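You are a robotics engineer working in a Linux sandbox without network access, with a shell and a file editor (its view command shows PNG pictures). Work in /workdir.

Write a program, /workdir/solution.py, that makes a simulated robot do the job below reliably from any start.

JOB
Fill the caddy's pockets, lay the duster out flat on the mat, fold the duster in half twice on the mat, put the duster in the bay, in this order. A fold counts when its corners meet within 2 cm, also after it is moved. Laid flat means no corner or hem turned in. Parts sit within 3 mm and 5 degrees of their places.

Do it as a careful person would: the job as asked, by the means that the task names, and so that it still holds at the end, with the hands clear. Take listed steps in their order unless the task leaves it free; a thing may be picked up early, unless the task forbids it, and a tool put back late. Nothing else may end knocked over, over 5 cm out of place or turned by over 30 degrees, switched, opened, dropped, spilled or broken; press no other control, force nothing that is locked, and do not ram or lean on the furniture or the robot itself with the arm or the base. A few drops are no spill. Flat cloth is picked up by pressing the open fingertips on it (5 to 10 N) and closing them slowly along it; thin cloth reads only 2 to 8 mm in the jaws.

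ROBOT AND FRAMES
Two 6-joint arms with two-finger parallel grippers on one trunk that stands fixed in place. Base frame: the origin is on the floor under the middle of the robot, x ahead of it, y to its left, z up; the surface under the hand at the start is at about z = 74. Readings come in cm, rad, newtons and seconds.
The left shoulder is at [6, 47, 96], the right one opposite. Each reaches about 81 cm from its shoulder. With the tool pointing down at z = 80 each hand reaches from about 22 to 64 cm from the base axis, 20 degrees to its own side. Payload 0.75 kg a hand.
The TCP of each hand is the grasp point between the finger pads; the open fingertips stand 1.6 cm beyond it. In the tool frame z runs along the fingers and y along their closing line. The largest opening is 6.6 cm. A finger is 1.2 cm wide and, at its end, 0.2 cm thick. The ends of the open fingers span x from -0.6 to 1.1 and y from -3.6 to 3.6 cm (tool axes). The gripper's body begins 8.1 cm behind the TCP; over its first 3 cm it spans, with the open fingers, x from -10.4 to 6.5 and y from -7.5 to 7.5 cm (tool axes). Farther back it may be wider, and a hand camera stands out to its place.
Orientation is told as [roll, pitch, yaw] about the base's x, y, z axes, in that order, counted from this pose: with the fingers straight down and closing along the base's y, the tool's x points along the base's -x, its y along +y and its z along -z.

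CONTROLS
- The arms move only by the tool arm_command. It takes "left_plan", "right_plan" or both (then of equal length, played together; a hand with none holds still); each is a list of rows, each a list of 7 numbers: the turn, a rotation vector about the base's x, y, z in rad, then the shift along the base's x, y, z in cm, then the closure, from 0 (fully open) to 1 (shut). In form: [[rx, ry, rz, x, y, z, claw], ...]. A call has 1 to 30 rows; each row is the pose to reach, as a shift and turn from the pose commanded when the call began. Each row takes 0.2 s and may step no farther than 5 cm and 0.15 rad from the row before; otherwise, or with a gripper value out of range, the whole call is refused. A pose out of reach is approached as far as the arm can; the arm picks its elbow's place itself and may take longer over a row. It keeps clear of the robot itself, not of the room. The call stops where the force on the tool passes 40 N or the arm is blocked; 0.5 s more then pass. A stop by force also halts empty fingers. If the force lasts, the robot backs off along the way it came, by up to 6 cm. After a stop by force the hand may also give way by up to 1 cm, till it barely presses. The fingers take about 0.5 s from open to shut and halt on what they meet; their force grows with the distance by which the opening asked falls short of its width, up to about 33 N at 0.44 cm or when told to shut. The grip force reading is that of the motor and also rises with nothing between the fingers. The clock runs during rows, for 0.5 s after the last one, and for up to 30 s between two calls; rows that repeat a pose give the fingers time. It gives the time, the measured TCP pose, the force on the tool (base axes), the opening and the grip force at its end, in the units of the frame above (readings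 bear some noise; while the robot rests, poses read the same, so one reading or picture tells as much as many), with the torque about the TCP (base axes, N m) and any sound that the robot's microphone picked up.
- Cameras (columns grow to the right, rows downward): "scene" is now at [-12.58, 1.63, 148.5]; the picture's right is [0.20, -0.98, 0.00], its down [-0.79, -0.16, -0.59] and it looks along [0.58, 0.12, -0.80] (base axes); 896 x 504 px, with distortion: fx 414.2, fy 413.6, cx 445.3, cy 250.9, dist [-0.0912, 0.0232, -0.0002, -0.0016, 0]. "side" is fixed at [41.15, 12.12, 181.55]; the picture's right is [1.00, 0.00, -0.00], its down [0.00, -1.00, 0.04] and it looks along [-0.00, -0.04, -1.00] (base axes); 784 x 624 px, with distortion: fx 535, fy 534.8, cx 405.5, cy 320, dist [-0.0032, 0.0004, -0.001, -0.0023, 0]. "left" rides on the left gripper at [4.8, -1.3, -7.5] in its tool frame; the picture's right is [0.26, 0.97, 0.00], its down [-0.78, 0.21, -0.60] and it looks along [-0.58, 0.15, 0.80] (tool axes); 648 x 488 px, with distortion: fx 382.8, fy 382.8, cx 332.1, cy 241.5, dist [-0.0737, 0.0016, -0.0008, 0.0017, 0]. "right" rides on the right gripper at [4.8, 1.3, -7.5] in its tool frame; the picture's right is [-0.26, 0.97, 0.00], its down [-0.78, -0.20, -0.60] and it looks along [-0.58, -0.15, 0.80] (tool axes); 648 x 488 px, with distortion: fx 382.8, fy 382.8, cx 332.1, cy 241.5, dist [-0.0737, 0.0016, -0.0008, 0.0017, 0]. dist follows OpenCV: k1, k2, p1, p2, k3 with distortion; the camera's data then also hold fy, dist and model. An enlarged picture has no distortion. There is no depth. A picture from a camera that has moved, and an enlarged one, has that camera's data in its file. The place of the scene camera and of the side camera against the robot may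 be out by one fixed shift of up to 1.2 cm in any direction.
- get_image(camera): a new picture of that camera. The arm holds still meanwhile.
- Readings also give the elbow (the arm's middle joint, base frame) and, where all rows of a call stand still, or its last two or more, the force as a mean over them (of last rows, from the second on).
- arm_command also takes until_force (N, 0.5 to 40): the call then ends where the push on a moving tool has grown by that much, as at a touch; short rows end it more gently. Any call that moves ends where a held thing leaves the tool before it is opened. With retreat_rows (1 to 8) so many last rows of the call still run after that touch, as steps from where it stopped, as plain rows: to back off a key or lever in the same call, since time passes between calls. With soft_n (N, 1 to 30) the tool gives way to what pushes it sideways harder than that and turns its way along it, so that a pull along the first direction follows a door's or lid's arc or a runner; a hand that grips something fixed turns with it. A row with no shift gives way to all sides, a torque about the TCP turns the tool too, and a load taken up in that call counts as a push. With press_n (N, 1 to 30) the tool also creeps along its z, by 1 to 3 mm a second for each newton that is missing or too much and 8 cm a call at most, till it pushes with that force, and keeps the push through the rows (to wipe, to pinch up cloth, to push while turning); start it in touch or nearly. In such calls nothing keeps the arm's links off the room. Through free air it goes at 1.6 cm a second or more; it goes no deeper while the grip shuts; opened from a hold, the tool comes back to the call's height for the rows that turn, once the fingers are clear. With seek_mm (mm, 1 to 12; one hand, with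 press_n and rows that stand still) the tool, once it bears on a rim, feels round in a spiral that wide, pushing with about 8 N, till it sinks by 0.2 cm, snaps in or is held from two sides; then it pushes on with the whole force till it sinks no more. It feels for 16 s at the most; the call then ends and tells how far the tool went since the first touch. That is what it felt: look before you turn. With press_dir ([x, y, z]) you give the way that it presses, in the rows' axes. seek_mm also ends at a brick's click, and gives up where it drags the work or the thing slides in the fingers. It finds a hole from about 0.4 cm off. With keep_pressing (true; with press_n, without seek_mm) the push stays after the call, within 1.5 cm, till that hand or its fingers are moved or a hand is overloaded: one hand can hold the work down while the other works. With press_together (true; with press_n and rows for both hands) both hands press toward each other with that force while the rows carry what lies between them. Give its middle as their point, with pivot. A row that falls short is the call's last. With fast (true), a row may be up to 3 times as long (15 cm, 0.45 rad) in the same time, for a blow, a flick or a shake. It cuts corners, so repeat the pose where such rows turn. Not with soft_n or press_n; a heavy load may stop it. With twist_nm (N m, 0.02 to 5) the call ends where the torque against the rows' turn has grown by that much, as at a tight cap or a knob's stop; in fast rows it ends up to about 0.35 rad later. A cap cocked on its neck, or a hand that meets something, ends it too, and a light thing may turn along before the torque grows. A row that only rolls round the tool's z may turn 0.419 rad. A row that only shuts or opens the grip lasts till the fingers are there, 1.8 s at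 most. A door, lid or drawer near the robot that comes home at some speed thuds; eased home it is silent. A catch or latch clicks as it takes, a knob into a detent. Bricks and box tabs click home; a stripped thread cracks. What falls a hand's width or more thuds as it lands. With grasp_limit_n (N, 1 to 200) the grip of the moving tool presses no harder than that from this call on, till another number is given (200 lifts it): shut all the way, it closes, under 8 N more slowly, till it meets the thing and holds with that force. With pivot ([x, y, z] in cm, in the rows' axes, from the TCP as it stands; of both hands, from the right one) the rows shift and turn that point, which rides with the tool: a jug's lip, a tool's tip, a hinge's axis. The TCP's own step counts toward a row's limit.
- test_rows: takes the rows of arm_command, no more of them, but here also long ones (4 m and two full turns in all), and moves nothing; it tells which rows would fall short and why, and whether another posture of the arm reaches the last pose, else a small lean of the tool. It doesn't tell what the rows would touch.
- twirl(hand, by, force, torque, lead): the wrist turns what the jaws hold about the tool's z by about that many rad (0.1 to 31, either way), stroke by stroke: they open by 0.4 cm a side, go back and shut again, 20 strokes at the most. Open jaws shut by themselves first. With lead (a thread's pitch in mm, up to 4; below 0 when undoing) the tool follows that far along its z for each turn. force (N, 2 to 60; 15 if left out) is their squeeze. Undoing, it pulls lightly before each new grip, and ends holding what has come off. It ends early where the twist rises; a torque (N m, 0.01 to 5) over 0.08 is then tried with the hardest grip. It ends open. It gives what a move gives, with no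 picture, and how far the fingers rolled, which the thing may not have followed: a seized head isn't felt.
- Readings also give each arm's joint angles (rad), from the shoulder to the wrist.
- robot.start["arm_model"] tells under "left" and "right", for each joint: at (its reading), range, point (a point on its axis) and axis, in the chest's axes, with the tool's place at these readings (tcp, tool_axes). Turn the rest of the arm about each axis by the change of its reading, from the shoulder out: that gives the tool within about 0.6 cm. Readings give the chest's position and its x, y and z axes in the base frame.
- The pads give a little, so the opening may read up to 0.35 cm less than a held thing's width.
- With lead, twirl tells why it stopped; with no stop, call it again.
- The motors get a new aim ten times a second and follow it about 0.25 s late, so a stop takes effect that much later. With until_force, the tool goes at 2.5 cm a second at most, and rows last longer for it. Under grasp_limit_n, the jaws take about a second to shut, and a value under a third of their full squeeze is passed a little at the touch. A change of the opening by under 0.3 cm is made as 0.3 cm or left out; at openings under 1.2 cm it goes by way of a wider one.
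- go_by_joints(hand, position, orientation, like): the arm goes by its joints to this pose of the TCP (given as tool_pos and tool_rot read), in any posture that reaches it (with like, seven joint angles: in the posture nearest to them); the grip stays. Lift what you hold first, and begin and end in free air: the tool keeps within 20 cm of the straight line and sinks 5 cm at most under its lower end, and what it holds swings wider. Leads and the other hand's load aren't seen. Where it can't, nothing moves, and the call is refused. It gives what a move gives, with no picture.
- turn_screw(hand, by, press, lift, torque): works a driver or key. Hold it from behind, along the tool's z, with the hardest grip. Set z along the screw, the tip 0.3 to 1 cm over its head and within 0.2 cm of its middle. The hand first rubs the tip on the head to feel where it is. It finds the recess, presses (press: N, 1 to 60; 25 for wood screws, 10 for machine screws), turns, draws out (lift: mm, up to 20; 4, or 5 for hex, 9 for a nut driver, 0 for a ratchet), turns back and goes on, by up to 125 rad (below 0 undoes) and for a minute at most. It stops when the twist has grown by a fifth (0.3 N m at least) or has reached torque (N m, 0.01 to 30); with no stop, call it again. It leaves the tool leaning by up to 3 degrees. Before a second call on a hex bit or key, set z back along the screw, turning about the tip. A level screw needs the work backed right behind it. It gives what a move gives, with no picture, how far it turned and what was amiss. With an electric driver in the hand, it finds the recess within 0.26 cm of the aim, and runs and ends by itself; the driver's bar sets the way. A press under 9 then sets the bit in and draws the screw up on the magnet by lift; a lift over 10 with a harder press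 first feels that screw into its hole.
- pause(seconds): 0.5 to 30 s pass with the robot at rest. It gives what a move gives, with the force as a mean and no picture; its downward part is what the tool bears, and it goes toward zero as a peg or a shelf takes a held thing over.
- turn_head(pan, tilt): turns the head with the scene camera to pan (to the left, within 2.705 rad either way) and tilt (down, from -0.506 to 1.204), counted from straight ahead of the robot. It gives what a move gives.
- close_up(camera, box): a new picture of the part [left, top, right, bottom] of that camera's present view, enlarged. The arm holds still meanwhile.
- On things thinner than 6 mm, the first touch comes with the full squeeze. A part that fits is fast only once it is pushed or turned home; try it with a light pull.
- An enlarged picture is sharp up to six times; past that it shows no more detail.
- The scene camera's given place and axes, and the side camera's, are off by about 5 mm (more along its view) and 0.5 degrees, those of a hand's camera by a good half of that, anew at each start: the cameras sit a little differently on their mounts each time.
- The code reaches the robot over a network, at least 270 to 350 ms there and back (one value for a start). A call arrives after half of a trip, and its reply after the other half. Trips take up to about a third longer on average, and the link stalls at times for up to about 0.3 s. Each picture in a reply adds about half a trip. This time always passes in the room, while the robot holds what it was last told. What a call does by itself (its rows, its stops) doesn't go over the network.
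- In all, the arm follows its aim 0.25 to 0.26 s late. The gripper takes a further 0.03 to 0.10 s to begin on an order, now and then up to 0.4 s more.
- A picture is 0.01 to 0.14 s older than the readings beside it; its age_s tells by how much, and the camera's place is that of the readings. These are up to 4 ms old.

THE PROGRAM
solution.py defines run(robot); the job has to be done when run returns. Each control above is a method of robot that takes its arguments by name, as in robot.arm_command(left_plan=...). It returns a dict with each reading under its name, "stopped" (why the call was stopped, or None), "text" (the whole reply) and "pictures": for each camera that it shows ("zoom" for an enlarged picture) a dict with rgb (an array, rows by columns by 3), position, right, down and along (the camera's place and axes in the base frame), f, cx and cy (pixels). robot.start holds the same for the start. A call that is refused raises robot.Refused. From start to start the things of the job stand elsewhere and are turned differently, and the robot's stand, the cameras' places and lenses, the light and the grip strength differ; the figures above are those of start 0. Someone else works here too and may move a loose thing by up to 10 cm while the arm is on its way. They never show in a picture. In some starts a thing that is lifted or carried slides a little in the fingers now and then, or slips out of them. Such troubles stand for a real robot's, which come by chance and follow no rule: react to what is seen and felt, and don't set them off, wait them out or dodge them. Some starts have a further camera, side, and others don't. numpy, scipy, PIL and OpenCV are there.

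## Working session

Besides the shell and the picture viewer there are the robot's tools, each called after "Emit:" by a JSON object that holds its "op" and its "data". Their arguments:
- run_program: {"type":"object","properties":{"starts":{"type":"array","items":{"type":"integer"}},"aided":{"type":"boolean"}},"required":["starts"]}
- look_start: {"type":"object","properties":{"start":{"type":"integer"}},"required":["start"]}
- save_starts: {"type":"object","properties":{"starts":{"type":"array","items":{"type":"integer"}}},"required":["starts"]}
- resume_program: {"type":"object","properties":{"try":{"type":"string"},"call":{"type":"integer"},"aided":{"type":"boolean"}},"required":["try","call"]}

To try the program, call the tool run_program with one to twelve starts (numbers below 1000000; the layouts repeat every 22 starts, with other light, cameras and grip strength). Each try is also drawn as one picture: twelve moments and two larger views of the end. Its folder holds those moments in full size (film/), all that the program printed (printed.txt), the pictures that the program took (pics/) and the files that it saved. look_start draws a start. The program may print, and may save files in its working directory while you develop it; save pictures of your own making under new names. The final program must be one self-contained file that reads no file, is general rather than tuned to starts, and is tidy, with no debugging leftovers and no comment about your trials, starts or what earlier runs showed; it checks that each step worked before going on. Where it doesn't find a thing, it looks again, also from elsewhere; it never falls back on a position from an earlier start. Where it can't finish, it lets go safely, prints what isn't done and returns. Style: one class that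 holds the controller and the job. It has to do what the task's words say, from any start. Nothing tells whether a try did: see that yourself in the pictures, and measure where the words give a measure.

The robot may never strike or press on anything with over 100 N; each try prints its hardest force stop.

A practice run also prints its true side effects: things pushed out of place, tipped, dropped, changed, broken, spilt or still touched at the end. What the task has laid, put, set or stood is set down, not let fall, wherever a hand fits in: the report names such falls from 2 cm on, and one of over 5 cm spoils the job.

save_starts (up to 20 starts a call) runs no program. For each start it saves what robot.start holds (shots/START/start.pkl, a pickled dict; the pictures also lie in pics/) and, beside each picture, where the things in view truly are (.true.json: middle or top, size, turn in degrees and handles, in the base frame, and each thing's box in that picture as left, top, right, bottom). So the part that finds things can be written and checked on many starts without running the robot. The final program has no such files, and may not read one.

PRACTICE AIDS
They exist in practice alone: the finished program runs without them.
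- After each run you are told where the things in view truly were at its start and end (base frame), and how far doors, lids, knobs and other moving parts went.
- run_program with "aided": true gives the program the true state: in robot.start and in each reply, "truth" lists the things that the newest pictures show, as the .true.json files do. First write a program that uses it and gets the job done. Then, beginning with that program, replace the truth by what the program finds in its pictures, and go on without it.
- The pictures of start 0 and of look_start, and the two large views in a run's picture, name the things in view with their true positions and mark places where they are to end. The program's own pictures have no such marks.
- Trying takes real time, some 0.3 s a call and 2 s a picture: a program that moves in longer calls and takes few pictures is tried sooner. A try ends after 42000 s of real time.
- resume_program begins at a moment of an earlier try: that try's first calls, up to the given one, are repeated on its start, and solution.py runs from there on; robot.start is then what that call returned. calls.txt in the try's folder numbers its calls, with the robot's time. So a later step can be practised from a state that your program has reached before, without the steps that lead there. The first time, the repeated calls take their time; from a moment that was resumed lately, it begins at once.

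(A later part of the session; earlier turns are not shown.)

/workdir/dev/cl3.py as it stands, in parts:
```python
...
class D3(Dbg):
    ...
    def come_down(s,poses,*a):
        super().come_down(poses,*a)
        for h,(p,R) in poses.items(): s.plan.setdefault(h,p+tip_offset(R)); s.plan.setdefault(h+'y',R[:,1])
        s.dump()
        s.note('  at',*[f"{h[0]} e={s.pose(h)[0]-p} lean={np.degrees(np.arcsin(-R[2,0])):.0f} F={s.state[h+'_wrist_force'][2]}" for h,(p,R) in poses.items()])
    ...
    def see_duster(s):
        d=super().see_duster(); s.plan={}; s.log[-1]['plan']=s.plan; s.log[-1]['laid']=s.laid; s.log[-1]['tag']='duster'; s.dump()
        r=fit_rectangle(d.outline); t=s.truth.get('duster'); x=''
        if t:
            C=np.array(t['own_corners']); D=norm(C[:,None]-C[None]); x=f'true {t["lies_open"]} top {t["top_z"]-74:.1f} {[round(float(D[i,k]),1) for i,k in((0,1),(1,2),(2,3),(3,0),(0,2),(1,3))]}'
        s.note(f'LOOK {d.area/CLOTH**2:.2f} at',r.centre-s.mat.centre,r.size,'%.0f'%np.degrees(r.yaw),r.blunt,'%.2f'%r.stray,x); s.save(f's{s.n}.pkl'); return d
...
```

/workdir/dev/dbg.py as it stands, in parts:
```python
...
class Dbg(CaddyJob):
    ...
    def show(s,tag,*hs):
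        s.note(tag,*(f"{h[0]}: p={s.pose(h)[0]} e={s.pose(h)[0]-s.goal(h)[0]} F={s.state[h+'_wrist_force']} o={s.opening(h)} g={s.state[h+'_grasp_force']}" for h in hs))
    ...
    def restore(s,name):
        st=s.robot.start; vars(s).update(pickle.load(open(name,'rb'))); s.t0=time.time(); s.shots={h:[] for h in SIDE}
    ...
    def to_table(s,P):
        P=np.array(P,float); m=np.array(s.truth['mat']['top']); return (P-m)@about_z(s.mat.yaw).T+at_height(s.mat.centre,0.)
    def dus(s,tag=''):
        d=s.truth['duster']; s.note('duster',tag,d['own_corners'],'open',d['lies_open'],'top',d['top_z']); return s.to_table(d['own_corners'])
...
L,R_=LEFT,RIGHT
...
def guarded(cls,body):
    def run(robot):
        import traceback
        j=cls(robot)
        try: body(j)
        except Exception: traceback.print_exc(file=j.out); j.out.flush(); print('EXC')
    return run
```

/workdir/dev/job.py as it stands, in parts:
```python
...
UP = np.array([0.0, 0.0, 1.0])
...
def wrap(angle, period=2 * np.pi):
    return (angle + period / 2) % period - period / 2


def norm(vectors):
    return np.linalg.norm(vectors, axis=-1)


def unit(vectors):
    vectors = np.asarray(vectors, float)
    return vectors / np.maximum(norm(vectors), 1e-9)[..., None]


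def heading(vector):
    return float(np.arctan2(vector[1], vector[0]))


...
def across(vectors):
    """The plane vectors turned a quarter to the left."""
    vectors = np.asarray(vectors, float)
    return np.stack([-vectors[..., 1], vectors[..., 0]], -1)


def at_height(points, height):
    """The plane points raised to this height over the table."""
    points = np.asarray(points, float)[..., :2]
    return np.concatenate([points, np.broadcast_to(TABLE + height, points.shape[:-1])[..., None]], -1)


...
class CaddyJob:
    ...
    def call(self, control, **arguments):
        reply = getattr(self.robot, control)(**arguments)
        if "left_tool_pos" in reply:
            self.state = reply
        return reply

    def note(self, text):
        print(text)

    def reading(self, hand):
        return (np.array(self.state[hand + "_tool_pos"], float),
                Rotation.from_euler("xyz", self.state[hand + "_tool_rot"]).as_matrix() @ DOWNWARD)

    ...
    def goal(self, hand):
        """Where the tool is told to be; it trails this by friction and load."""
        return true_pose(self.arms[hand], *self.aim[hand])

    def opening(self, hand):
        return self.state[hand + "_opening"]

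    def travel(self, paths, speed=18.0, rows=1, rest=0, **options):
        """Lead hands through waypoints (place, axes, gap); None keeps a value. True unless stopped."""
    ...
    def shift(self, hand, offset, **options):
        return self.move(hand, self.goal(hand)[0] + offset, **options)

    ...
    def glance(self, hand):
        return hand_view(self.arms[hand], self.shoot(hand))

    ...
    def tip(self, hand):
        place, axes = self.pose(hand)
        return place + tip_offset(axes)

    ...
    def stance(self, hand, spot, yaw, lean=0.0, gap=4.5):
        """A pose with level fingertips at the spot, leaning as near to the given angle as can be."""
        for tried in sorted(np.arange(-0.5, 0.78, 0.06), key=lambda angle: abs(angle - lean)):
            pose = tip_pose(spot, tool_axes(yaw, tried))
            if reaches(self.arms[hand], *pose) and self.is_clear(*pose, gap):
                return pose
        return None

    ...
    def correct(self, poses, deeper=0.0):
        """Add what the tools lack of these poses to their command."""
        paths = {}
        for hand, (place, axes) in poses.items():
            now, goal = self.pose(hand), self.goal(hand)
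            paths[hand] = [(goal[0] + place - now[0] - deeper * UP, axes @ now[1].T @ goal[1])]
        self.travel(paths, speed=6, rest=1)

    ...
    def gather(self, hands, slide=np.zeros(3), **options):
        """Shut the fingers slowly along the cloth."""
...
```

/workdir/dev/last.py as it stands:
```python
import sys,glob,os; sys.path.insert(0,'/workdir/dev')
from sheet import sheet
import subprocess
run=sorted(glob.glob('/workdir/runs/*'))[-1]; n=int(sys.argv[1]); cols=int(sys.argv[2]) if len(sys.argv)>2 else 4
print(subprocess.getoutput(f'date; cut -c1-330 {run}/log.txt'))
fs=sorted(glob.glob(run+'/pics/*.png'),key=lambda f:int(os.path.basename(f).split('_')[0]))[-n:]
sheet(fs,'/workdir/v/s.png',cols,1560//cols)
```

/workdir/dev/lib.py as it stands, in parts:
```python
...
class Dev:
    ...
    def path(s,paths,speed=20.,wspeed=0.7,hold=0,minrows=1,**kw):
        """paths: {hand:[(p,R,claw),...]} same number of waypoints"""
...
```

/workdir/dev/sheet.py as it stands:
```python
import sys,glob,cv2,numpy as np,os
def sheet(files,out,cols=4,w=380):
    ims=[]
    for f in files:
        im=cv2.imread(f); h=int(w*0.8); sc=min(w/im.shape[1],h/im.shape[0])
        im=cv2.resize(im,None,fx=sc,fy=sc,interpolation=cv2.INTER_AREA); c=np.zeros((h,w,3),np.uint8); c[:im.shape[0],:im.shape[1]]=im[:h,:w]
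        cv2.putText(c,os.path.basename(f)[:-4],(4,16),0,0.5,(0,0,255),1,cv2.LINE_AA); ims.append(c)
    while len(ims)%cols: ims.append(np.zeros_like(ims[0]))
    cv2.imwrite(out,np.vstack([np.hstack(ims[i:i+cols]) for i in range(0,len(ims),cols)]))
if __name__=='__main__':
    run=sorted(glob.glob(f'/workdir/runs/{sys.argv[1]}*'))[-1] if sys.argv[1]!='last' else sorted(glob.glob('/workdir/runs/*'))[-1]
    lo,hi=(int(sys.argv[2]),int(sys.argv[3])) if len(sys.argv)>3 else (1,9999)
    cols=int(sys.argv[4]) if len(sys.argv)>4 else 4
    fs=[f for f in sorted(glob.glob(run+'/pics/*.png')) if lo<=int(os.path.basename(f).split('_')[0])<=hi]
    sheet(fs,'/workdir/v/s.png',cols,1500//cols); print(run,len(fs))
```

Emit:
{"op": "resume_program", "data": {"try": "030_start11", "call": 72, "aided": true}}

```text
start 11: the program ran to its end; ended at 225 s after 24 calls; force stops 0; side effects: none; picture: runs/031_start11/film.png
truly, at the start (base frame, cm): lens cleaner bottle middle [52.9, -33.0, 78.8], turned -82.0 degrees; pocket line tester middle [62.5, -37.3, 77.4], turned 138.0 degrees; pocket torch middle [45.5, -42.7, 77.8], turned -114.0 degrees; fuse case middle [38.9, -41.5, 75.8], turned -76.0 degrees; spare lock relay middle [36.7, -32.0, 75.9], turned -160.0 degrees; spare push switch middle [51.2, -42.2, 75.8], turned -40.0 degrees; small screw pot middle [28.0, -35.2, 76.0], turned -100.0 degrees; duster middle [40.7, 12.4, 75.7], its own corners [[41.3, 20.7, 74.1], [41.4, 12.7, 74.1], [39.2, -1.1, 74.1], [45.5, 12.8, 78.3]], 23% lying open; mat top [44.6, -11.0, 74.0], turned -90.0 degrees; bay top [50.6, -57.5, 74.4], turned -90.0 degrees; service caddy middle [43.8, -57.5, 75.2], turned -90.0 degrees
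truly, at the end (base frame, cm): lens cleaner bottle middle [53.0, -33.0, 78.8], turned -74.0 degrees; pocket line tester middle [62.5, -37.3, 77.4], turned 138.0 degrees; pocket torch middle [45.5, -42.7, 77.8], turned -114.0 degrees; fuse case middle [38.9, -41.5, 75.8], turned -76.0 degrees; spare lock relay middle [36.7, -32.0, 75.9], turned -160.0 degrees; spare push switch middle [51.2, -42.2, 75.8], turned -40.0 degrees; small screw pot middle [28.0, -35.2, 76.0], turned -100.0 degrees; duster middle [50.1, -11.4, 74.2], its own corners [[35.0, 2.0, 74.1], [39.6, -25.1, 75.7], [59.0, -24.5, 77.2], [56.8, 3.2, 74.3]], 83% lying open; mat top [44.6, -11.0, 74.0], turned -90.0 degrees; bay top [50.6, -57.5, 74.4], turned -90.0 degrees; service caddy middle [43.8, -57.5, 75.2], turned -90.0 degrees
```

```bash
cd /workdir && python3 dev/last.py 7 4
```

```text
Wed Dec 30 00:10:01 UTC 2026
[73|p0|t180|r8] left [ 2.68  0.09 -1.63]
[73|p0|t180|r8] right [ 5.07  0.19 -1.03]
[75|p0|t186|r51] {'left': np.float64(-0.39961970827442883), 'right': np.float64(0.7038317041391622)}
[77|p0|t190|r77]   down l [56.54  4.62 80.01] o=0.19 r [ 58.14 -22.08  75.03] o=0.22
[83|p1|t200|r131] LOOK 0.84 at [ 3.99 -0.19] [25.09 28.92] 5 [0.91 0.21 1.9  0.65] 1.52 true 0.83 top 3.2 [27.5, 19.5, 27.9, 21.8, 35.9, 33.1]
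[83|p1|t200|r131] duster  [[35.0, 2.0, 74.1], [39.6, -25.1, 75.7], [59.0, -24.5, 77.2], [56.8, 3.2, 74.3]] open 0.83 top 77.2
```

View /workdir/v/s.png

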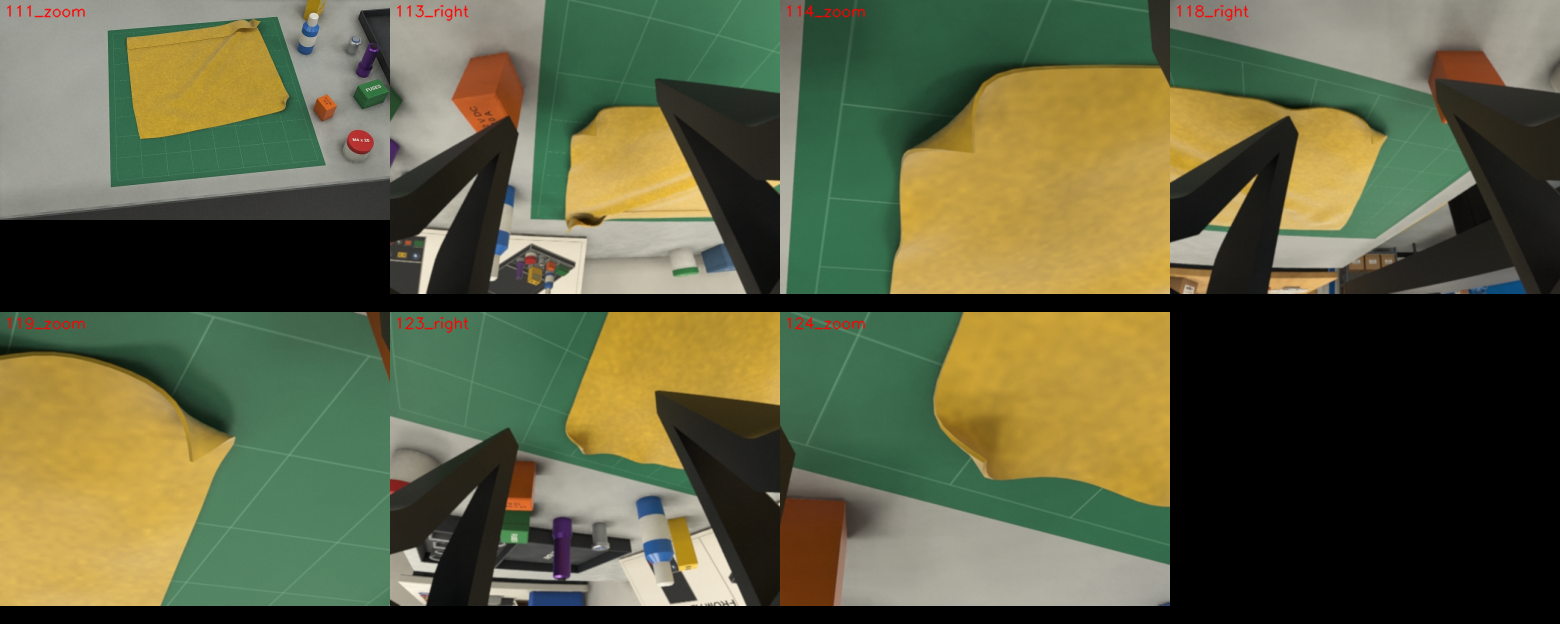

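```bash
cd /workdir && cat > dev/ear.py <<'E'
from cl3 import *
class E3(D3):
    def st(j,tag,k=1):
        h=j.h; j.glance(h); C=j.to_table(j.truth['duster']['own_corners']); D=[round(float(norm(C[k]-C[(k+i)%4])),1) for i in(1,3,2)]; j.note(tag,D,C[k]); j.C=C
        j.out2=unit((C[k]-C[(k+2)%4])[:2]); j.c=C[k][:2]; return min(D[:2])>28.4
    def face(j,h,spot,d):
        "yaw with the closing line along d"
        y=heading(across(d)); s=heading(spot[:2]-j.arms[h].shoulder[:2]); return s+wrap(y-s,np.pi)
    def rub(j,h,a,b,g0,g1,d,force=4,n=8):
        "fingers' middle from a to b, gap g0 to g1, closing line d"
        p=j.stance(h,at_height(a,.3),j.face(h,a,d),gap=g0); j.come_down({h:p},g0,4.); g=j.goal(h)[0]; s=np.r_[b-a,0]
        j.travel({h:[(g,None,g0)]*4+[(g+s*t,None,g0+(g1-g0)*t) for t in np.linspace(0,1,n+1)[1:]]},press_n=force,press_dir=[0,0,-1])
        j.note('   rub',j.tip(h),j.state[h+'_wrist_force'],j.opening(h))
    def off_(j,h):
        j.shift(h,7*UP,rest=1); j.aim[h][0][2]=j.reading(h)[0][2]+.7
E
cat > solution.py <<'E'
import sys; sys.path.insert(0,'/workdir/dev')
from ear import *
def body(j):
    j.restore('/workdir/runs/023_start11/s52.pkl'); j.state=j.robot.start; j.plan={}; j.log=[]; h=j.h=R_
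    d=j.see_duster(); j.tag='ear'; C=j.dus(); c=j.c=C[1][:2]; o=unit((C[1]-C[3])[:2])
    j.rub(h,c+1.2*o,c+1.2*o,0.,0.,o,6,3); j.off_(h)
    if j.st('press hinge'): return
    c,o=j.c,j.out2
    j.rub(h,c-1.5*o,c-2.5*o,4.5,2.5,o,5); j.off_(h)
    if j.st('shear in 2'): return
    c,o=j.c,j.out2
    j.rub(h,c-1.0*o,c+1.0*o,0.,4.5,o,5); j.off_(h)
    if j.st('spread out'): return
    c,o=j.c,j.out2
    j.rub(h,c+.5*o,c+.5*o,0.,5.,across(o),5); j.off_(h)
    if j.st('spread along hinge'): return
    c,o=j.c,j.out2
    j.rub(h,c+.3*o,c+.3*o,3.0,0.,across(o),4); j.glance(h); j.travel({h:[(None,None,4.5)]},rows=5); j.off_(h)
    if j.st('pinch along hinge'): return
run=guarded(E3,body)
E
```

```text
(no output)
```

Emit:
{"op": "resume_program", "data": {"try": "023_start11", "call": 52, "aided": true}}

```text
start 11: the program ran to its end; ended at 187 s after 33 calls; force stops 0; side effects: none; picture: runs/032_start11/film.png
truly, at the start (base frame, cm): lens cleaner bottle middle [52.9, -33.0, 78.8], turned -82.0 degrees; pocket line tester middle [62.5, -37.3, 77.4], turned 138.0 degrees; pocket torch middle [45.5, -42.7, 77.8], turned -114.0 degrees; fuse case middle [38.9, -41.5, 75.8], turned -76.0 degrees; spare lock relay middle [36.7, -32.0, 75.9], turned -160.0 degrees; spare push switch middle [51.2, -42.2, 75.8], turned -40.0 degrees; small screw pot middle [28.0, -35.2, 76.0], turned -100.0 degrees; duster middle [40.7, 12.4, 75.7], its own corners [[41.3, 20.7, 74.1], [41.4, 12.7, 74.1], [39.2, -1.1, 74.1], [45.5, 12.8, 78.3]], 23% lying open; mat top [44.6, -11.0, 74.0], turned -90.0 degrees; bay top [50.6, -57.5, 74.4], turned -90.0 degrees; service caddy middle [43.8, -57.5, 75.2], turned -90.0 degrees
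truly, at the end (base frame, cm): lens cleaner bottle middle [53.0, -33.0, 78.8], turned -74.0 degrees; pocket line tester middle [62.5, -37.3, 77.4], turned 138.0 degrees; pocket torch middle [45.5, -42.7, 77.8], turned -114.0 degrees; fuse case middle [38.9, -41.5, 75.8], turned -76.0 degrees; spare lock relay middle [36.7, -32.0, 75.9], turned -160.0 degrees; spare push switch middle [51.2, -42.2, 75.8], turned -40.0 degrees; small screw pot middle [28.0, -35.2, 76.0], turned -100.0 degrees; duster middle [47.1, -10.6, 74.2], its own corners [[60.0, 5.1, 74.1], [60.8, -21.3, 74.1], [34.7, -27.1, 74.8], [30.7, 2.1, 74.1]], 97% lying open; mat top [44.6, -11.0, 74.0], turned -90.0 degrees; bay top [50.6, -57.5, 74.4], turned -90.0 degrees; leaflet middle [79.2, -40.5, 87.3], turned -97.0 degrees; service caddy middle [43.8, -57.5, 75.2], turned -90.0 degrees; sealed screw tub middle [86.6, 11.0, 77.2], turned -93.0 degrees
```

```bash
cd /workdir && python3 dev/last.py 6 3 | grep -v ' at r'
```

```text
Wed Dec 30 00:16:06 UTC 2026
[53|p1|t128|r2] LOOK 1.00 at [-2.46  2.99] [29.36 29.44] 1 [0.56 0.15 0.27 2.58] 1.64 true 0.97 top 1.4 [26.6, 27.4, 29.1, 29.4, 41.4, 38.0]
[53|p1|t128|r2] duster  [[56.7, 6.5, 74.1], [54.6, -20.0, 74.1], [27.3, -22.6, 74.6], [27.3, 6.5, 74.1]] open 0.97 top 75.4
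[57|p1|t138|r32]    rub [ 56.91 -20.45  74.09] [-5.5, -3.5, 8.2] 0.0
[59|p2|t139|r42] press hinge [27.6, 26.8, 38.3] [ 55.75 -20.02  74.1 ]
[63|p2|t147|r76]    rub [ 54.87 -19.    74.09] [6.0, 2.3, 8.6] 2.34
[65|p3|t149|r86] shear in 2 [27.6, 26.8, 38.3] [ 55.85 -20.02  74.1 ]
[69|p3|t157|r123]    rub [ 56.21 -19.6   74.11] [-8.3, -3.8, 6.2] 4.45
[71|p4|t158|r132] spread out [27.9, 27.5, 39.3] [ 58.67 -22.29  74.1 ]
[75|p4|t169|r175]    rub [ 59.48 -22.48  74.1 ] [-2.1, -1.2, 6.5] 4.99
[77|p5|t170|r183] spread along hinge [27.7, 26.9, 38.8] [ 60.56 -20.48  74.1 ]
[81|p5|t180|r234]    rub [ 61.32 -20.5   74.11] [4.2, 3.2, 9.9] 0.19
[85|p7|t186|r276] pinch along hinge [26.7, 26.4, 38.1] [ 61.76 -21.07  74.1 ]
```

View /workdir/v/s.png

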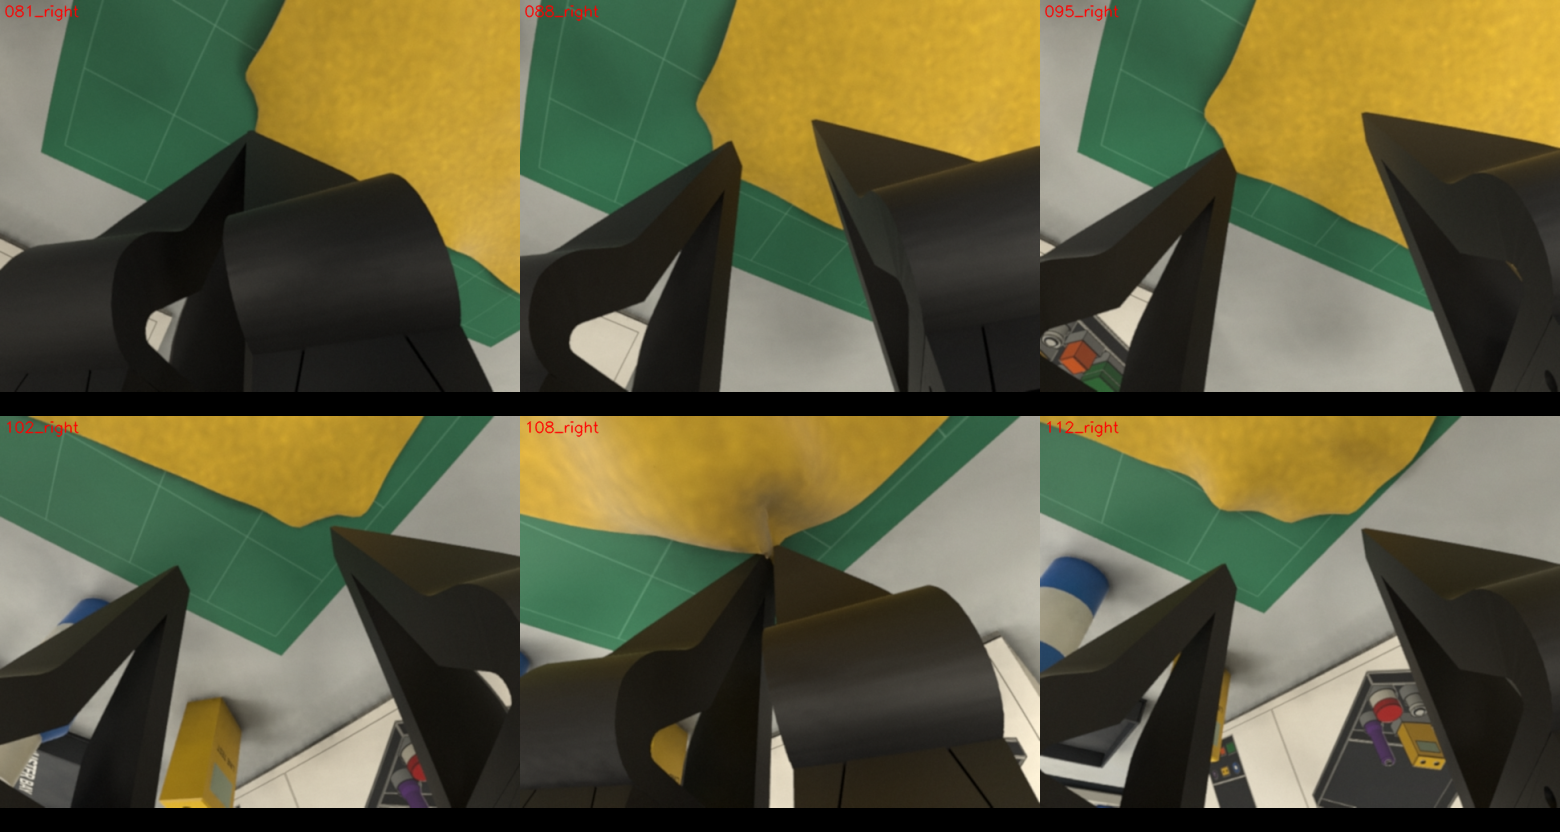

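```bash
cd /workdir && cat > solution.py <<'E'
import sys; sys.path.insert(0,'/workdir/dev')
from ear import *
class E4(E3):
    def st(j,tag,k=1):
        h=j.h; v=j.glance(h); C=j.to_table(j.truth['duster']['own_corners']); D=[round(float(norm(C[k]-C[(k+i)%4])),1) for i in(1,3,2)]; j.note(tag,D,C[k]); j.C=C
        j.c=C[k][:2]; return D[1]>28.8 and norm(C[1]-C[3])>35
def body(j):
    j.restore('/workdir/runs/031_start11/flip.pkl'); j.state=j.robot.start; j.plan={}; j.log=[]; h=j.h=R_
    j.call('pause',seconds=.5)
    for k in SIDE: j.aim[k]=j.reading(k)
    d=j.see_duster(); j.tag='ear'; C=j.dus(); c=j.c=C[1][:2]; o=unit((C[1]-C[3])[:2]); o=unit([-1,-1.])
    j.rub(h,c+1.0*o,c+1.0*o,0.,0.,o,6,3); j.off_(h)
    if j.st('press hinge'): return
    c=j.c
    j.rub(h,c-1.2*o,c+1.3*o,0.,5.,o,4,10); j.off_(h)
    if j.st('spread out from behind the tip'): return
    c=j.c
    j.rub(h,c-1.8*o,c-.3*o,3.5,6.5,o,4,8); j.off_(h)
    if j.st('spread out from the tip'): return
    c=j.c
    j.rub(h,c+.3*o,c+1.5*o,3.,0.,o,4,8); j.glance(h); j.travel({h:[(None,None,4.5)]},rows=5); j.off_(h)
    if j.st('pinch ear'): return
run=guarded(E4,body)
E
```

```text
(no output)
```

Emit:
{"op": "resume_program", "data": {"try": "031_start11", "call": 96, "aided": true}}

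```text
start 11: the program ran to its end; ended at 270 s after 28 calls; force stops 0; side effects: sk cloth is still touched; picture: runs/033_start11/film.png
truly, at the start (base frame, cm): lens cleaner bottle middle [52.9, -33.0, 78.8], turned -82.0 degrees; pocket line tester middle [62.5, -37.3, 77.4], turned 138.0 degrees; pocket torch middle [45.5, -42.7, 77.8], turned -114.0 degrees; fuse case middle [38.9, -41.5, 75.8], turned -76.0 degrees; spare lock relay middle [36.7, -32.0, 75.9], turned -160.0 degrees; spare push switch middle [51.2, -42.2, 75.8], turned -40.0 degrees; small screw pot middle [28.0, -35.2, 76.0], turned -100.0 degrees; duster middle [40.7, 12.4, 75.7], its own corners [[41.3, 20.7, 74.1], [41.4, 12.7, 74.1], [39.2, -1.1, 74.1], [45.5, 12.8, 78.3]], 23% lying open; mat top [44.6, -11.0, 74.0], turned -90.0 degrees; bay top [50.6, -57.5, 74.4], turned -90.0 degrees; service caddy middle [43.8, -57.5, 75.2], turned -90.0 degrees
truly, at the end (base frame, cm): lens cleaner bottle middle [53.0, -33.0, 78.8], turned -74.0 degrees; pocket line tester middle [62.5, -37.3, 77.4], turned 138.0 degrees; pocket torch middle [45.5, -42.7, 77.8], turned -114.0 degrees; fuse case middle [38.9, -41.5, 75.8], turned -76.0 degrees; spare lock relay middle [36.6, -33.4, 75.9], turned -161.0 degrees; spare push switch middle [51.2, -42.2, 75.8], turned -40.0 degrees; small screw pot middle [28.0, -35.2, 76.0], turned -100.0 degrees; duster middle [44.7, -17.3, 74.7], its own corners [[30.1, -3.7, 74.1], [34.1, -30.0, 82.1], [56.0, -29.1, 79.2], [52.0, -2.8, 74.3]], 85% lying open; mat top [44.6, -11.0, 74.0], turned -90.0 degrees; bay top [50.6, -57.5, 74.4], turned -90.0 degrees; service caddy middle [43.8, -57.5, 75.2], turned -90.0 degrees
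```

```bash
cd /workdir && python3 dev/last.py 6 3 | grep -v ' at r'
```

```text
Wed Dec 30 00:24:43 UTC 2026
[98|p1|t226|r5] LOOK 0.84 at [ 4.   -0.18] [25.09 28.92] 6 [0.92 0.18 1.92 0.73] 1.54 true 0.83 top 3.2 [27.5, 19.5, 27.9, 21.8, 35.9, 33.1]
[98|p1|t226|r5] duster  [[35.0, 2.0, 74.1], [39.6, -25.1, 75.7], [59.0, -24.5, 77.2], [56.8, 3.2, 74.3]] open 0.83 top 77.2
[102|p1|t235|r35]    rub [ 40.16 -25.43  74.04] [-2.2, -0.5, 7.9] 0.0
[104|p2|t237|r44] press hinge [19.3, 27.5, 32.9] [ 40.79 -24.94  75.5 ]
[108|p2|t245|r77]    rub [ 40.16 -25.38  74.06] [4.0, 3.6, 5.8] 4.99
[110|p3|t246|r88] spread out from behind the tip [22.9, 27.8, 34.1] [ 37.62 -27.87  75.6 ]
[114|p3|t254|r132]    rub [ 38.02 -27.4   74.11] [3.7, 2.7, 6.0] 6.5
[116|p4|t256|r143] spread out from the tip [23.3, 27.8, 34.3] [ 35.43 -29.79  75.4 ]
[120|p4|t264|r177]    rub [ 34.65 -30.56  74.05] [3.8, 2.3, 5.9] 0.19
[124|p6|t269|r225] pinch ear [22.1, 27.8, 33.5] [ 35.13 -29.99  82.1 ]
```

View /workdir/v/s.png

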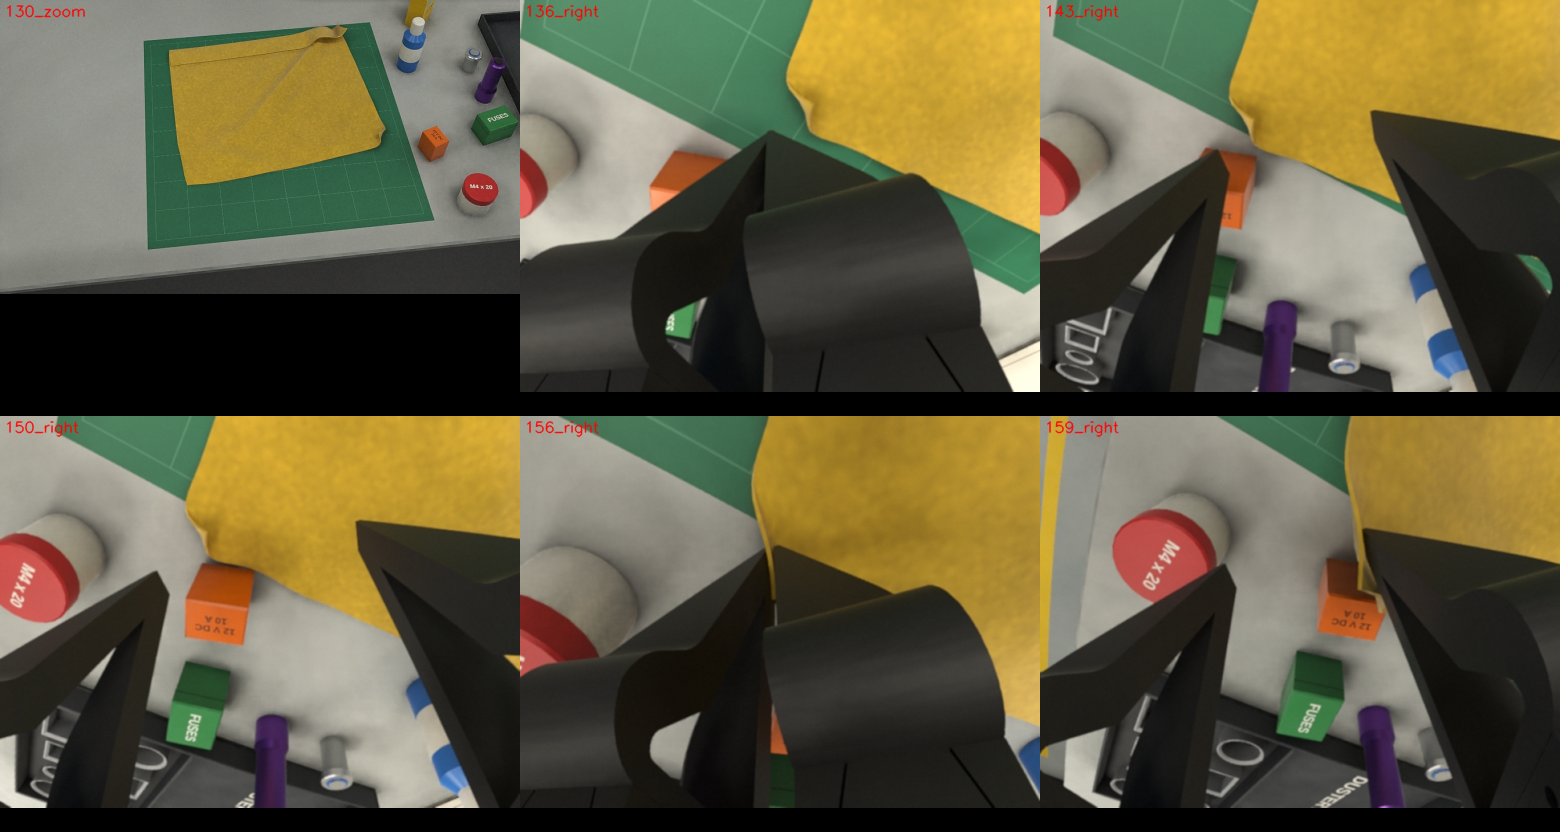

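```bash
cd /workdir && python3 - <<'E'
import cv2,numpy as np
a=[cv2.imread(f'runs/031_start11/pics/{n}_zoom.png') for n in (114,119,124)]
print(a[0].shape)
cr=[a[0][60:360,120:460],a[1][40:340,140:480],a[2][40:340,180:520]]
out=[]
for c in cr:
    g=c.astype(np.float32); g=np.clip((g-90)*1.7+60,0,255); out.append(cv2.resize(g.astype(np.uint8),None,fx=1.5,fy=1.5,interpolation=cv2.INTER_CUBIC))
cv2.imwrite('v/s.png',np.hstack(out))
E
```

```text
(488, 648, 3)
```

View /workdir/v/s.png

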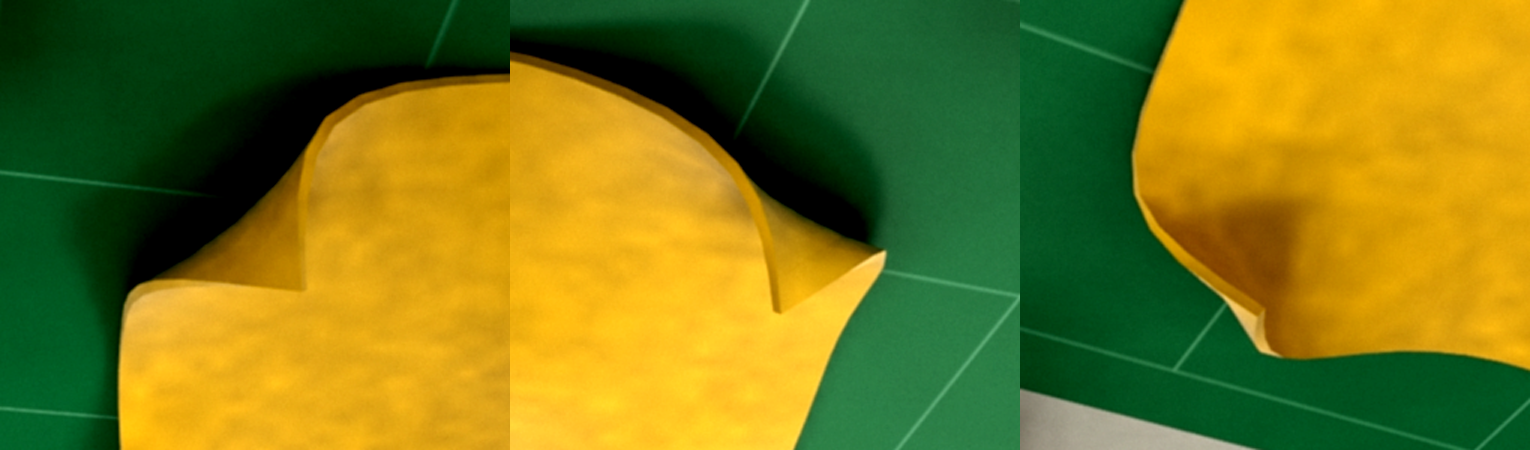

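```bash
cd /workdir && cat > solution.py <<'E'
import sys; sys.path.insert(0,'/workdir/dev')
from ear import *
class E4(E3):
    def st(j,tag,k=1):
        h=j.h; v=j.glance(h); C=j.to_table(j.truth['duster']['own_corners']); D=[round(float(norm(C[k]-C[(k+i)%4])),1) for i in(1,3,2)]; j.note(tag,D,C[k],C[0]); j.C=C
        j.c=C[k][:2]; return D[1]>28.8
def body(j):
    j.restore('/workdir/runs/031_start11/flip.pkl'); j.state=j.robot.start; j.plan={}; j.log=[]; h=j.h=R_
    j.call('pause',seconds=.5)
    for k in SIDE: j.aim[k]=j.reading(k)
    d=j.see_duster(); j.tag='ear'; C=j.dus(); c=j.c=C[1][:2]; o=unit([-1,-1.])
    pin=c-24*o; P=j.stance(L,at_height(pin,.3),heading(o),.4); j.come_down({L:P},4.5); j.correct({L:P},.9); j.show('pin',L)
    def brush(c,z,n):
        a=c-2.2*o; p=j.stance(h,at_height(a,z),j.face(h,a,o),gap=0.); j.come_down({h:p},0.,4.)
        if n: j.travel({h:[(j.goal(h)[0],)]*3+[(j.goal(h)[0]+np.r_[7*o,0],)]},speed=4,press_n=n,press_dir=[0,0,-1])
        else: j.shift(h,np.r_[7*o,0],speed=4,rest=1)
        j.note(j.tip(h),j.state['right_wrist_force']); j.off_(h); j.shift(h,np.r_[-3*o,0])
    brush(c,.35,0)
    if j.st('hover brush'): return
    brush(j.c,.3,2)
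    if j.st('press brush'): return
    j.gather([L],press_n=4,press_dir=[0,0,-1]); j.show('pinch',L)
    brush(j.c,.3,2)
    if j.st('pinch + press brush'): return
run=guarded(E4,body)
E
```

```text
(no output)
```

Emit:
{"op": "resume_program", "data": {"try": "031_start11", "call": 96, "aided": true}}

```text
start 11: the program ran to its end; ended at 227 s after 2 calls; force stops 0; side effects: none; picture: runs/034_start11/film.png
truly, at the start (base frame, cm): lens cleaner bottle middle [52.9, -33.0, 78.8], turned -82.0 degrees; pocket line tester middle [62.5, -37.3, 77.4], turned 138.0 degrees; pocket torch middle [45.5, -42.7, 77.8], turned -114.0 degrees; fuse case middle [38.9, -41.5, 75.8], turned -76.0 degrees; spare lock relay middle [36.7, -32.0, 75.9], turned -160.0 degrees; spare push switch middle [51.2, -42.2, 75.8], turned -40.0 degrees; small screw pot middle [28.0, -35.2, 76.0], turned -100.0 degrees; duster middle [40.7, 12.4, 75.7], its own corners [[41.3, 20.7, 74.1], [41.4, 12.7, 74.1], [39.2, -1.1, 74.1], [45.5, 12.8, 78.3]], 23% lying open; mat top [44.6, -11.0, 74.0], turned -90.0 degrees; bay top [50.6, -57.5, 74.4], turned -90.0 degrees; service caddy middle [43.8, -57.5, 75.2], turned -90.0 degrees
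truly, at the end (base frame, cm): lens cleaner bottle middle [53.0, -33.0, 78.8], turned -74.0 degrees; pocket line tester middle [62.5, -37.3, 77.4], turned 138.0 degrees; pocket torch middle [45.5, -42.7, 77.8], turned -114.0 degrees; fuse case middle [38.9, -41.5, 75.8], turned -76.0 degrees; spare lock relay middle [36.7, -32.0, 75.9], turned -160.0 degrees; spare push switch middle [51.2, -42.2, 75.8], turned -40.0 degrees; small screw pot middle [28.0, -35.2, 76.0], turned -100.0 degrees; duster middle [50.1, -11.4, 74.2], its own corners [[35.0, 2.0, 74.1], [39.6, -25.1, 75.7], [59.0, -24.5, 77.2], [56.8, 3.2, 74.3]], 83% lying open; mat top [44.6, -11.0, 74.0], turned -90.0 degrees; bay top [50.6, -57.5, 74.4], turned -90.0 degrees; service caddy middle [43.8, -57.5, 75.2], turned -90.0 degrees
EXC
```

```bash
cd /workdir && python3 dev/last.py 3 3 | grep -v ' at r'
```

```text
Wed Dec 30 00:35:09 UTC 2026
[98|p1|t226|r4] LOOK 0.84 at [ 4.   -0.18] [25.1  28.92] 6 [0.93 0.18 1.89 0.74] 1.54 true 0.83 top 3.2 [27.5, 19.5, 27.9, 21.8, 35.9, 33.1]
[98|p1|t226|r4] duster  [[35.0, 2.0, 74.1], [39.6, -25.1, 75.7], [59.0, -24.5, 77.2], [56.8, 3.2, 74.3]] open 0.83 top 77.2
Traceback (most recent call last):
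  File "/workdir/dev/dbg.py", line 80, in run
    try: body(j)
         ~~~~^^^
  File "solution.py", line 12, in body
    pin=c-24*o; P=j.stance(L,at_height(pin,.3),heading(o),.4); j.come_down({L:P},4.5); j.correct({L:P},.9); j.show('pin',L)
                                                               ~~~~~~~~~~~^^^^^^^^^^^
  File "/workdir/dev/cl3.py", line 11, in come_down
    super().come_down(poses,*a)
    ~~~~~~~~~~~~~~~~~^^^^^^^^^^
  File "/workdir/dev/job.py", line 1388, in come_down
    for hand, (place, axes) in poses.items():
              ^^^^^^^^^^^^^
TypeError: cannot unpack non-iterable NoneType object
```

View /workdir/v/s.png

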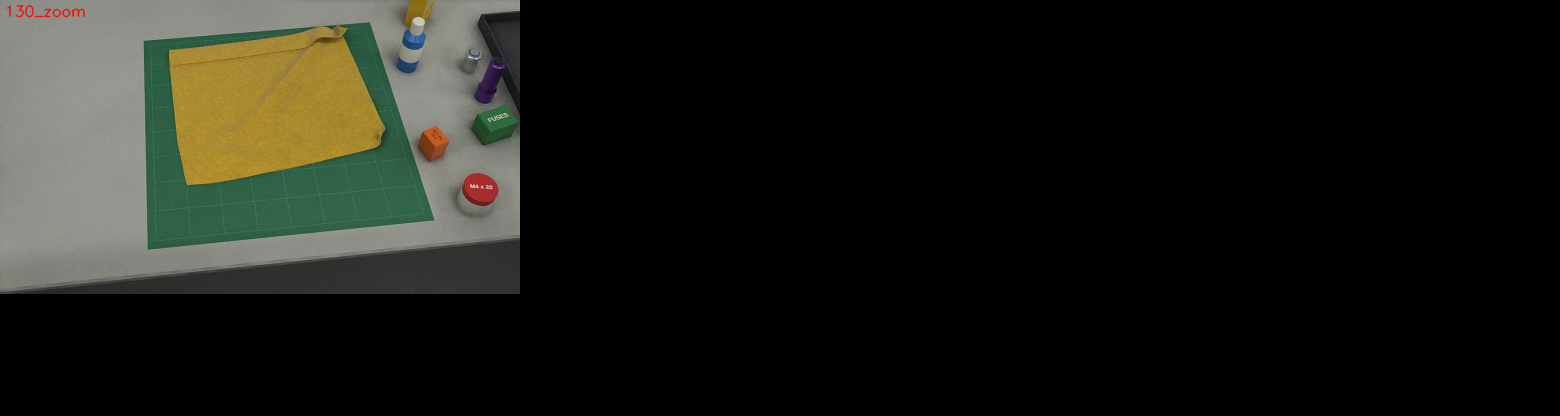

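```bash
cd /workdir && sed -i 's/pin=c-24\*o; P=j.stance(L,at_height(pin,.3),heading(o),.4)/pin=c-22*o+[-3,3]; P=j.stance(L,at_height(pin,.3),heading(pin-j.arms[L].shoulder[:2]),.4)/' solution.py && grep -n "pin=" solution.py | cut -c1-160
```

```text
12:    pin=c-22*o+[-3,3]; P=j.stance(L,at_height(pin,.3),heading(pin-j.arms[L].shoulder[:2]),.4); j.come_down({L:P},4.5); j.correct({L:P},.9); j.show('pin',L)
```

Emit:
{"op": "resume_program", "data": {"try": "031_start11", "call": 96, "aided": true}}

```text
start 11: the program ran to its end; ended at 273 s after 28 calls; force stops 0; side effects: sk cloth is still touched; picture: runs/035_start11/film.png
truly, at the start (base frame, cm): lens cleaner bottle middle [52.9, -33.0, 78.8], turned -82.0 degrees; pocket line tester middle [62.5, -37.3, 77.4], turned 138.0 degrees; pocket torch middle [45.5, -42.7, 77.8], turned -114.0 degrees; fuse case middle [38.9, -41.5, 75.8], turned -76.0 degrees; spare lock relay middle [36.7, -32.0, 75.9], turned -160.0 degrees; spare push switch middle [51.2, -42.2, 75.8], turned -40.0 degrees; small screw pot middle [28.0, -35.2, 76.0], turned -100.0 degrees; duster middle [40.7, 12.4, 75.7], its own corners [[41.3, 20.7, 74.1], [41.4, 12.7, 74.1], [39.2, -1.1, 74.1], [45.5, 12.8, 78.3]], 23% lying open; mat top [44.6, -11.0, 74.0], turned -90.0 degrees; bay top [50.6, -57.5, 74.4], turned -90.0 degrees; service caddy middle [43.8, -57.5, 75.2], turned -90.0 degrees
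truly, at the end (base frame, cm): lens cleaner bottle middle [53.0, -33.0, 78.8], turned -74.0 degrees; pocket line tester middle [62.5, -37.3, 77.4], turned 138.0 degrees; pocket torch middle [45.5, -42.7, 77.8], turned -114.0 degrees; fuse case middle [38.9, -41.5, 75.8], turned -76.0 degrees; spare lock relay middle [36.7, -32.0, 75.9], turned -160.0 degrees; spare push switch middle [51.2, -42.2, 75.8], turned -40.0 degrees; small screw pot middle [28.0, -35.2, 76.0], turned -100.0 degrees; duster middle [48.4, -11.5, 74.4], its own corners [[35.1, 1.2, 74.1], [34.5, -22.5, 75.8], [53.6, -24.8, 77.0], [54.3, 1.1, 74.3]], 70% lying open; mat top [44.6, -11.0, 74.0], turned -90.0 degrees; bay top [50.6, -57.5, 74.4], turned -90.0 degrees; service caddy middle [43.8, -57.5, 75.2], turned -90.0 degrees; sealed screw tub middle [86.6, 11.0, 77.2], turned -93.0 degrees; leaflet middle [79.2, -40.5, 87.3], turned -97.0 degrees
```

```bash
cd /workdir && python3 dev/last.py 3 3 | grep -v ' at r'
```

```text
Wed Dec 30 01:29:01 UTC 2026
[98|p1|t226|r6] LOOK 0.84 at [ 4.   -0.18] [25.1  28.92] 6 [0.93 0.18 1.89 0.74] 1.54 true 0.83 top 3.2 [27.5, 19.5, 27.9, 21.8, 35.9, 33.1]
[98|p1|t226|r6] duster  [[35.0, 2.0, 74.1], [39.6, -25.1, 75.7], [59.0, -24.5, 77.2], [56.8, 3.2, 74.3]] open 0.83 top 77.2
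[101|p1|t235|r25]   at l e=[ 0.27 -0.18  0.43] lean=37 F=1.6
[102|p1|t236|r35] pin l: p=[53.12 -6.41 75.95] e=[-0.1  -0.03  0.2 ] F=[-3.8, 4.2, 8.0] o=4.54 g=0.0
[106|p1|t245|r105] [ 37.36 -28.16  74.08] [3.7, 2.7, -1.0]
[109|p2|t248|r131] hover brush [22.1, 27.5, 35.8] [ 37.81 -26.97  75.9 ] [35.48  0.42 74.1 ]
[113|p2|t255|r189] [ 34.88 -29.71  74.01] [5.3, 6.5, 4.3]
[116|p3|t258|r213] press brush [19.0, 25.1, 32.4] [ 37.18 -23.37  75.8 ] [35.77  1.62 74.1 ]
[117|p3|t262|r251] pinch l: p=[53.11 -6.57 75.96] e=[-0.11 -0.18  0.21] F=[-0.7, 1.0, 6.8] o=0.19 g=32.6
[121|p3|t270|r346] [ 34.16 -26.21  74.04] [5.8, 4.6, 5.0]
[124|p4|t272|r378] pinch + press brush [19.3, 23.8, 30.8] [ 35.47 -22.48  75.8 ] [35.88  1.22 74.1 ]
```

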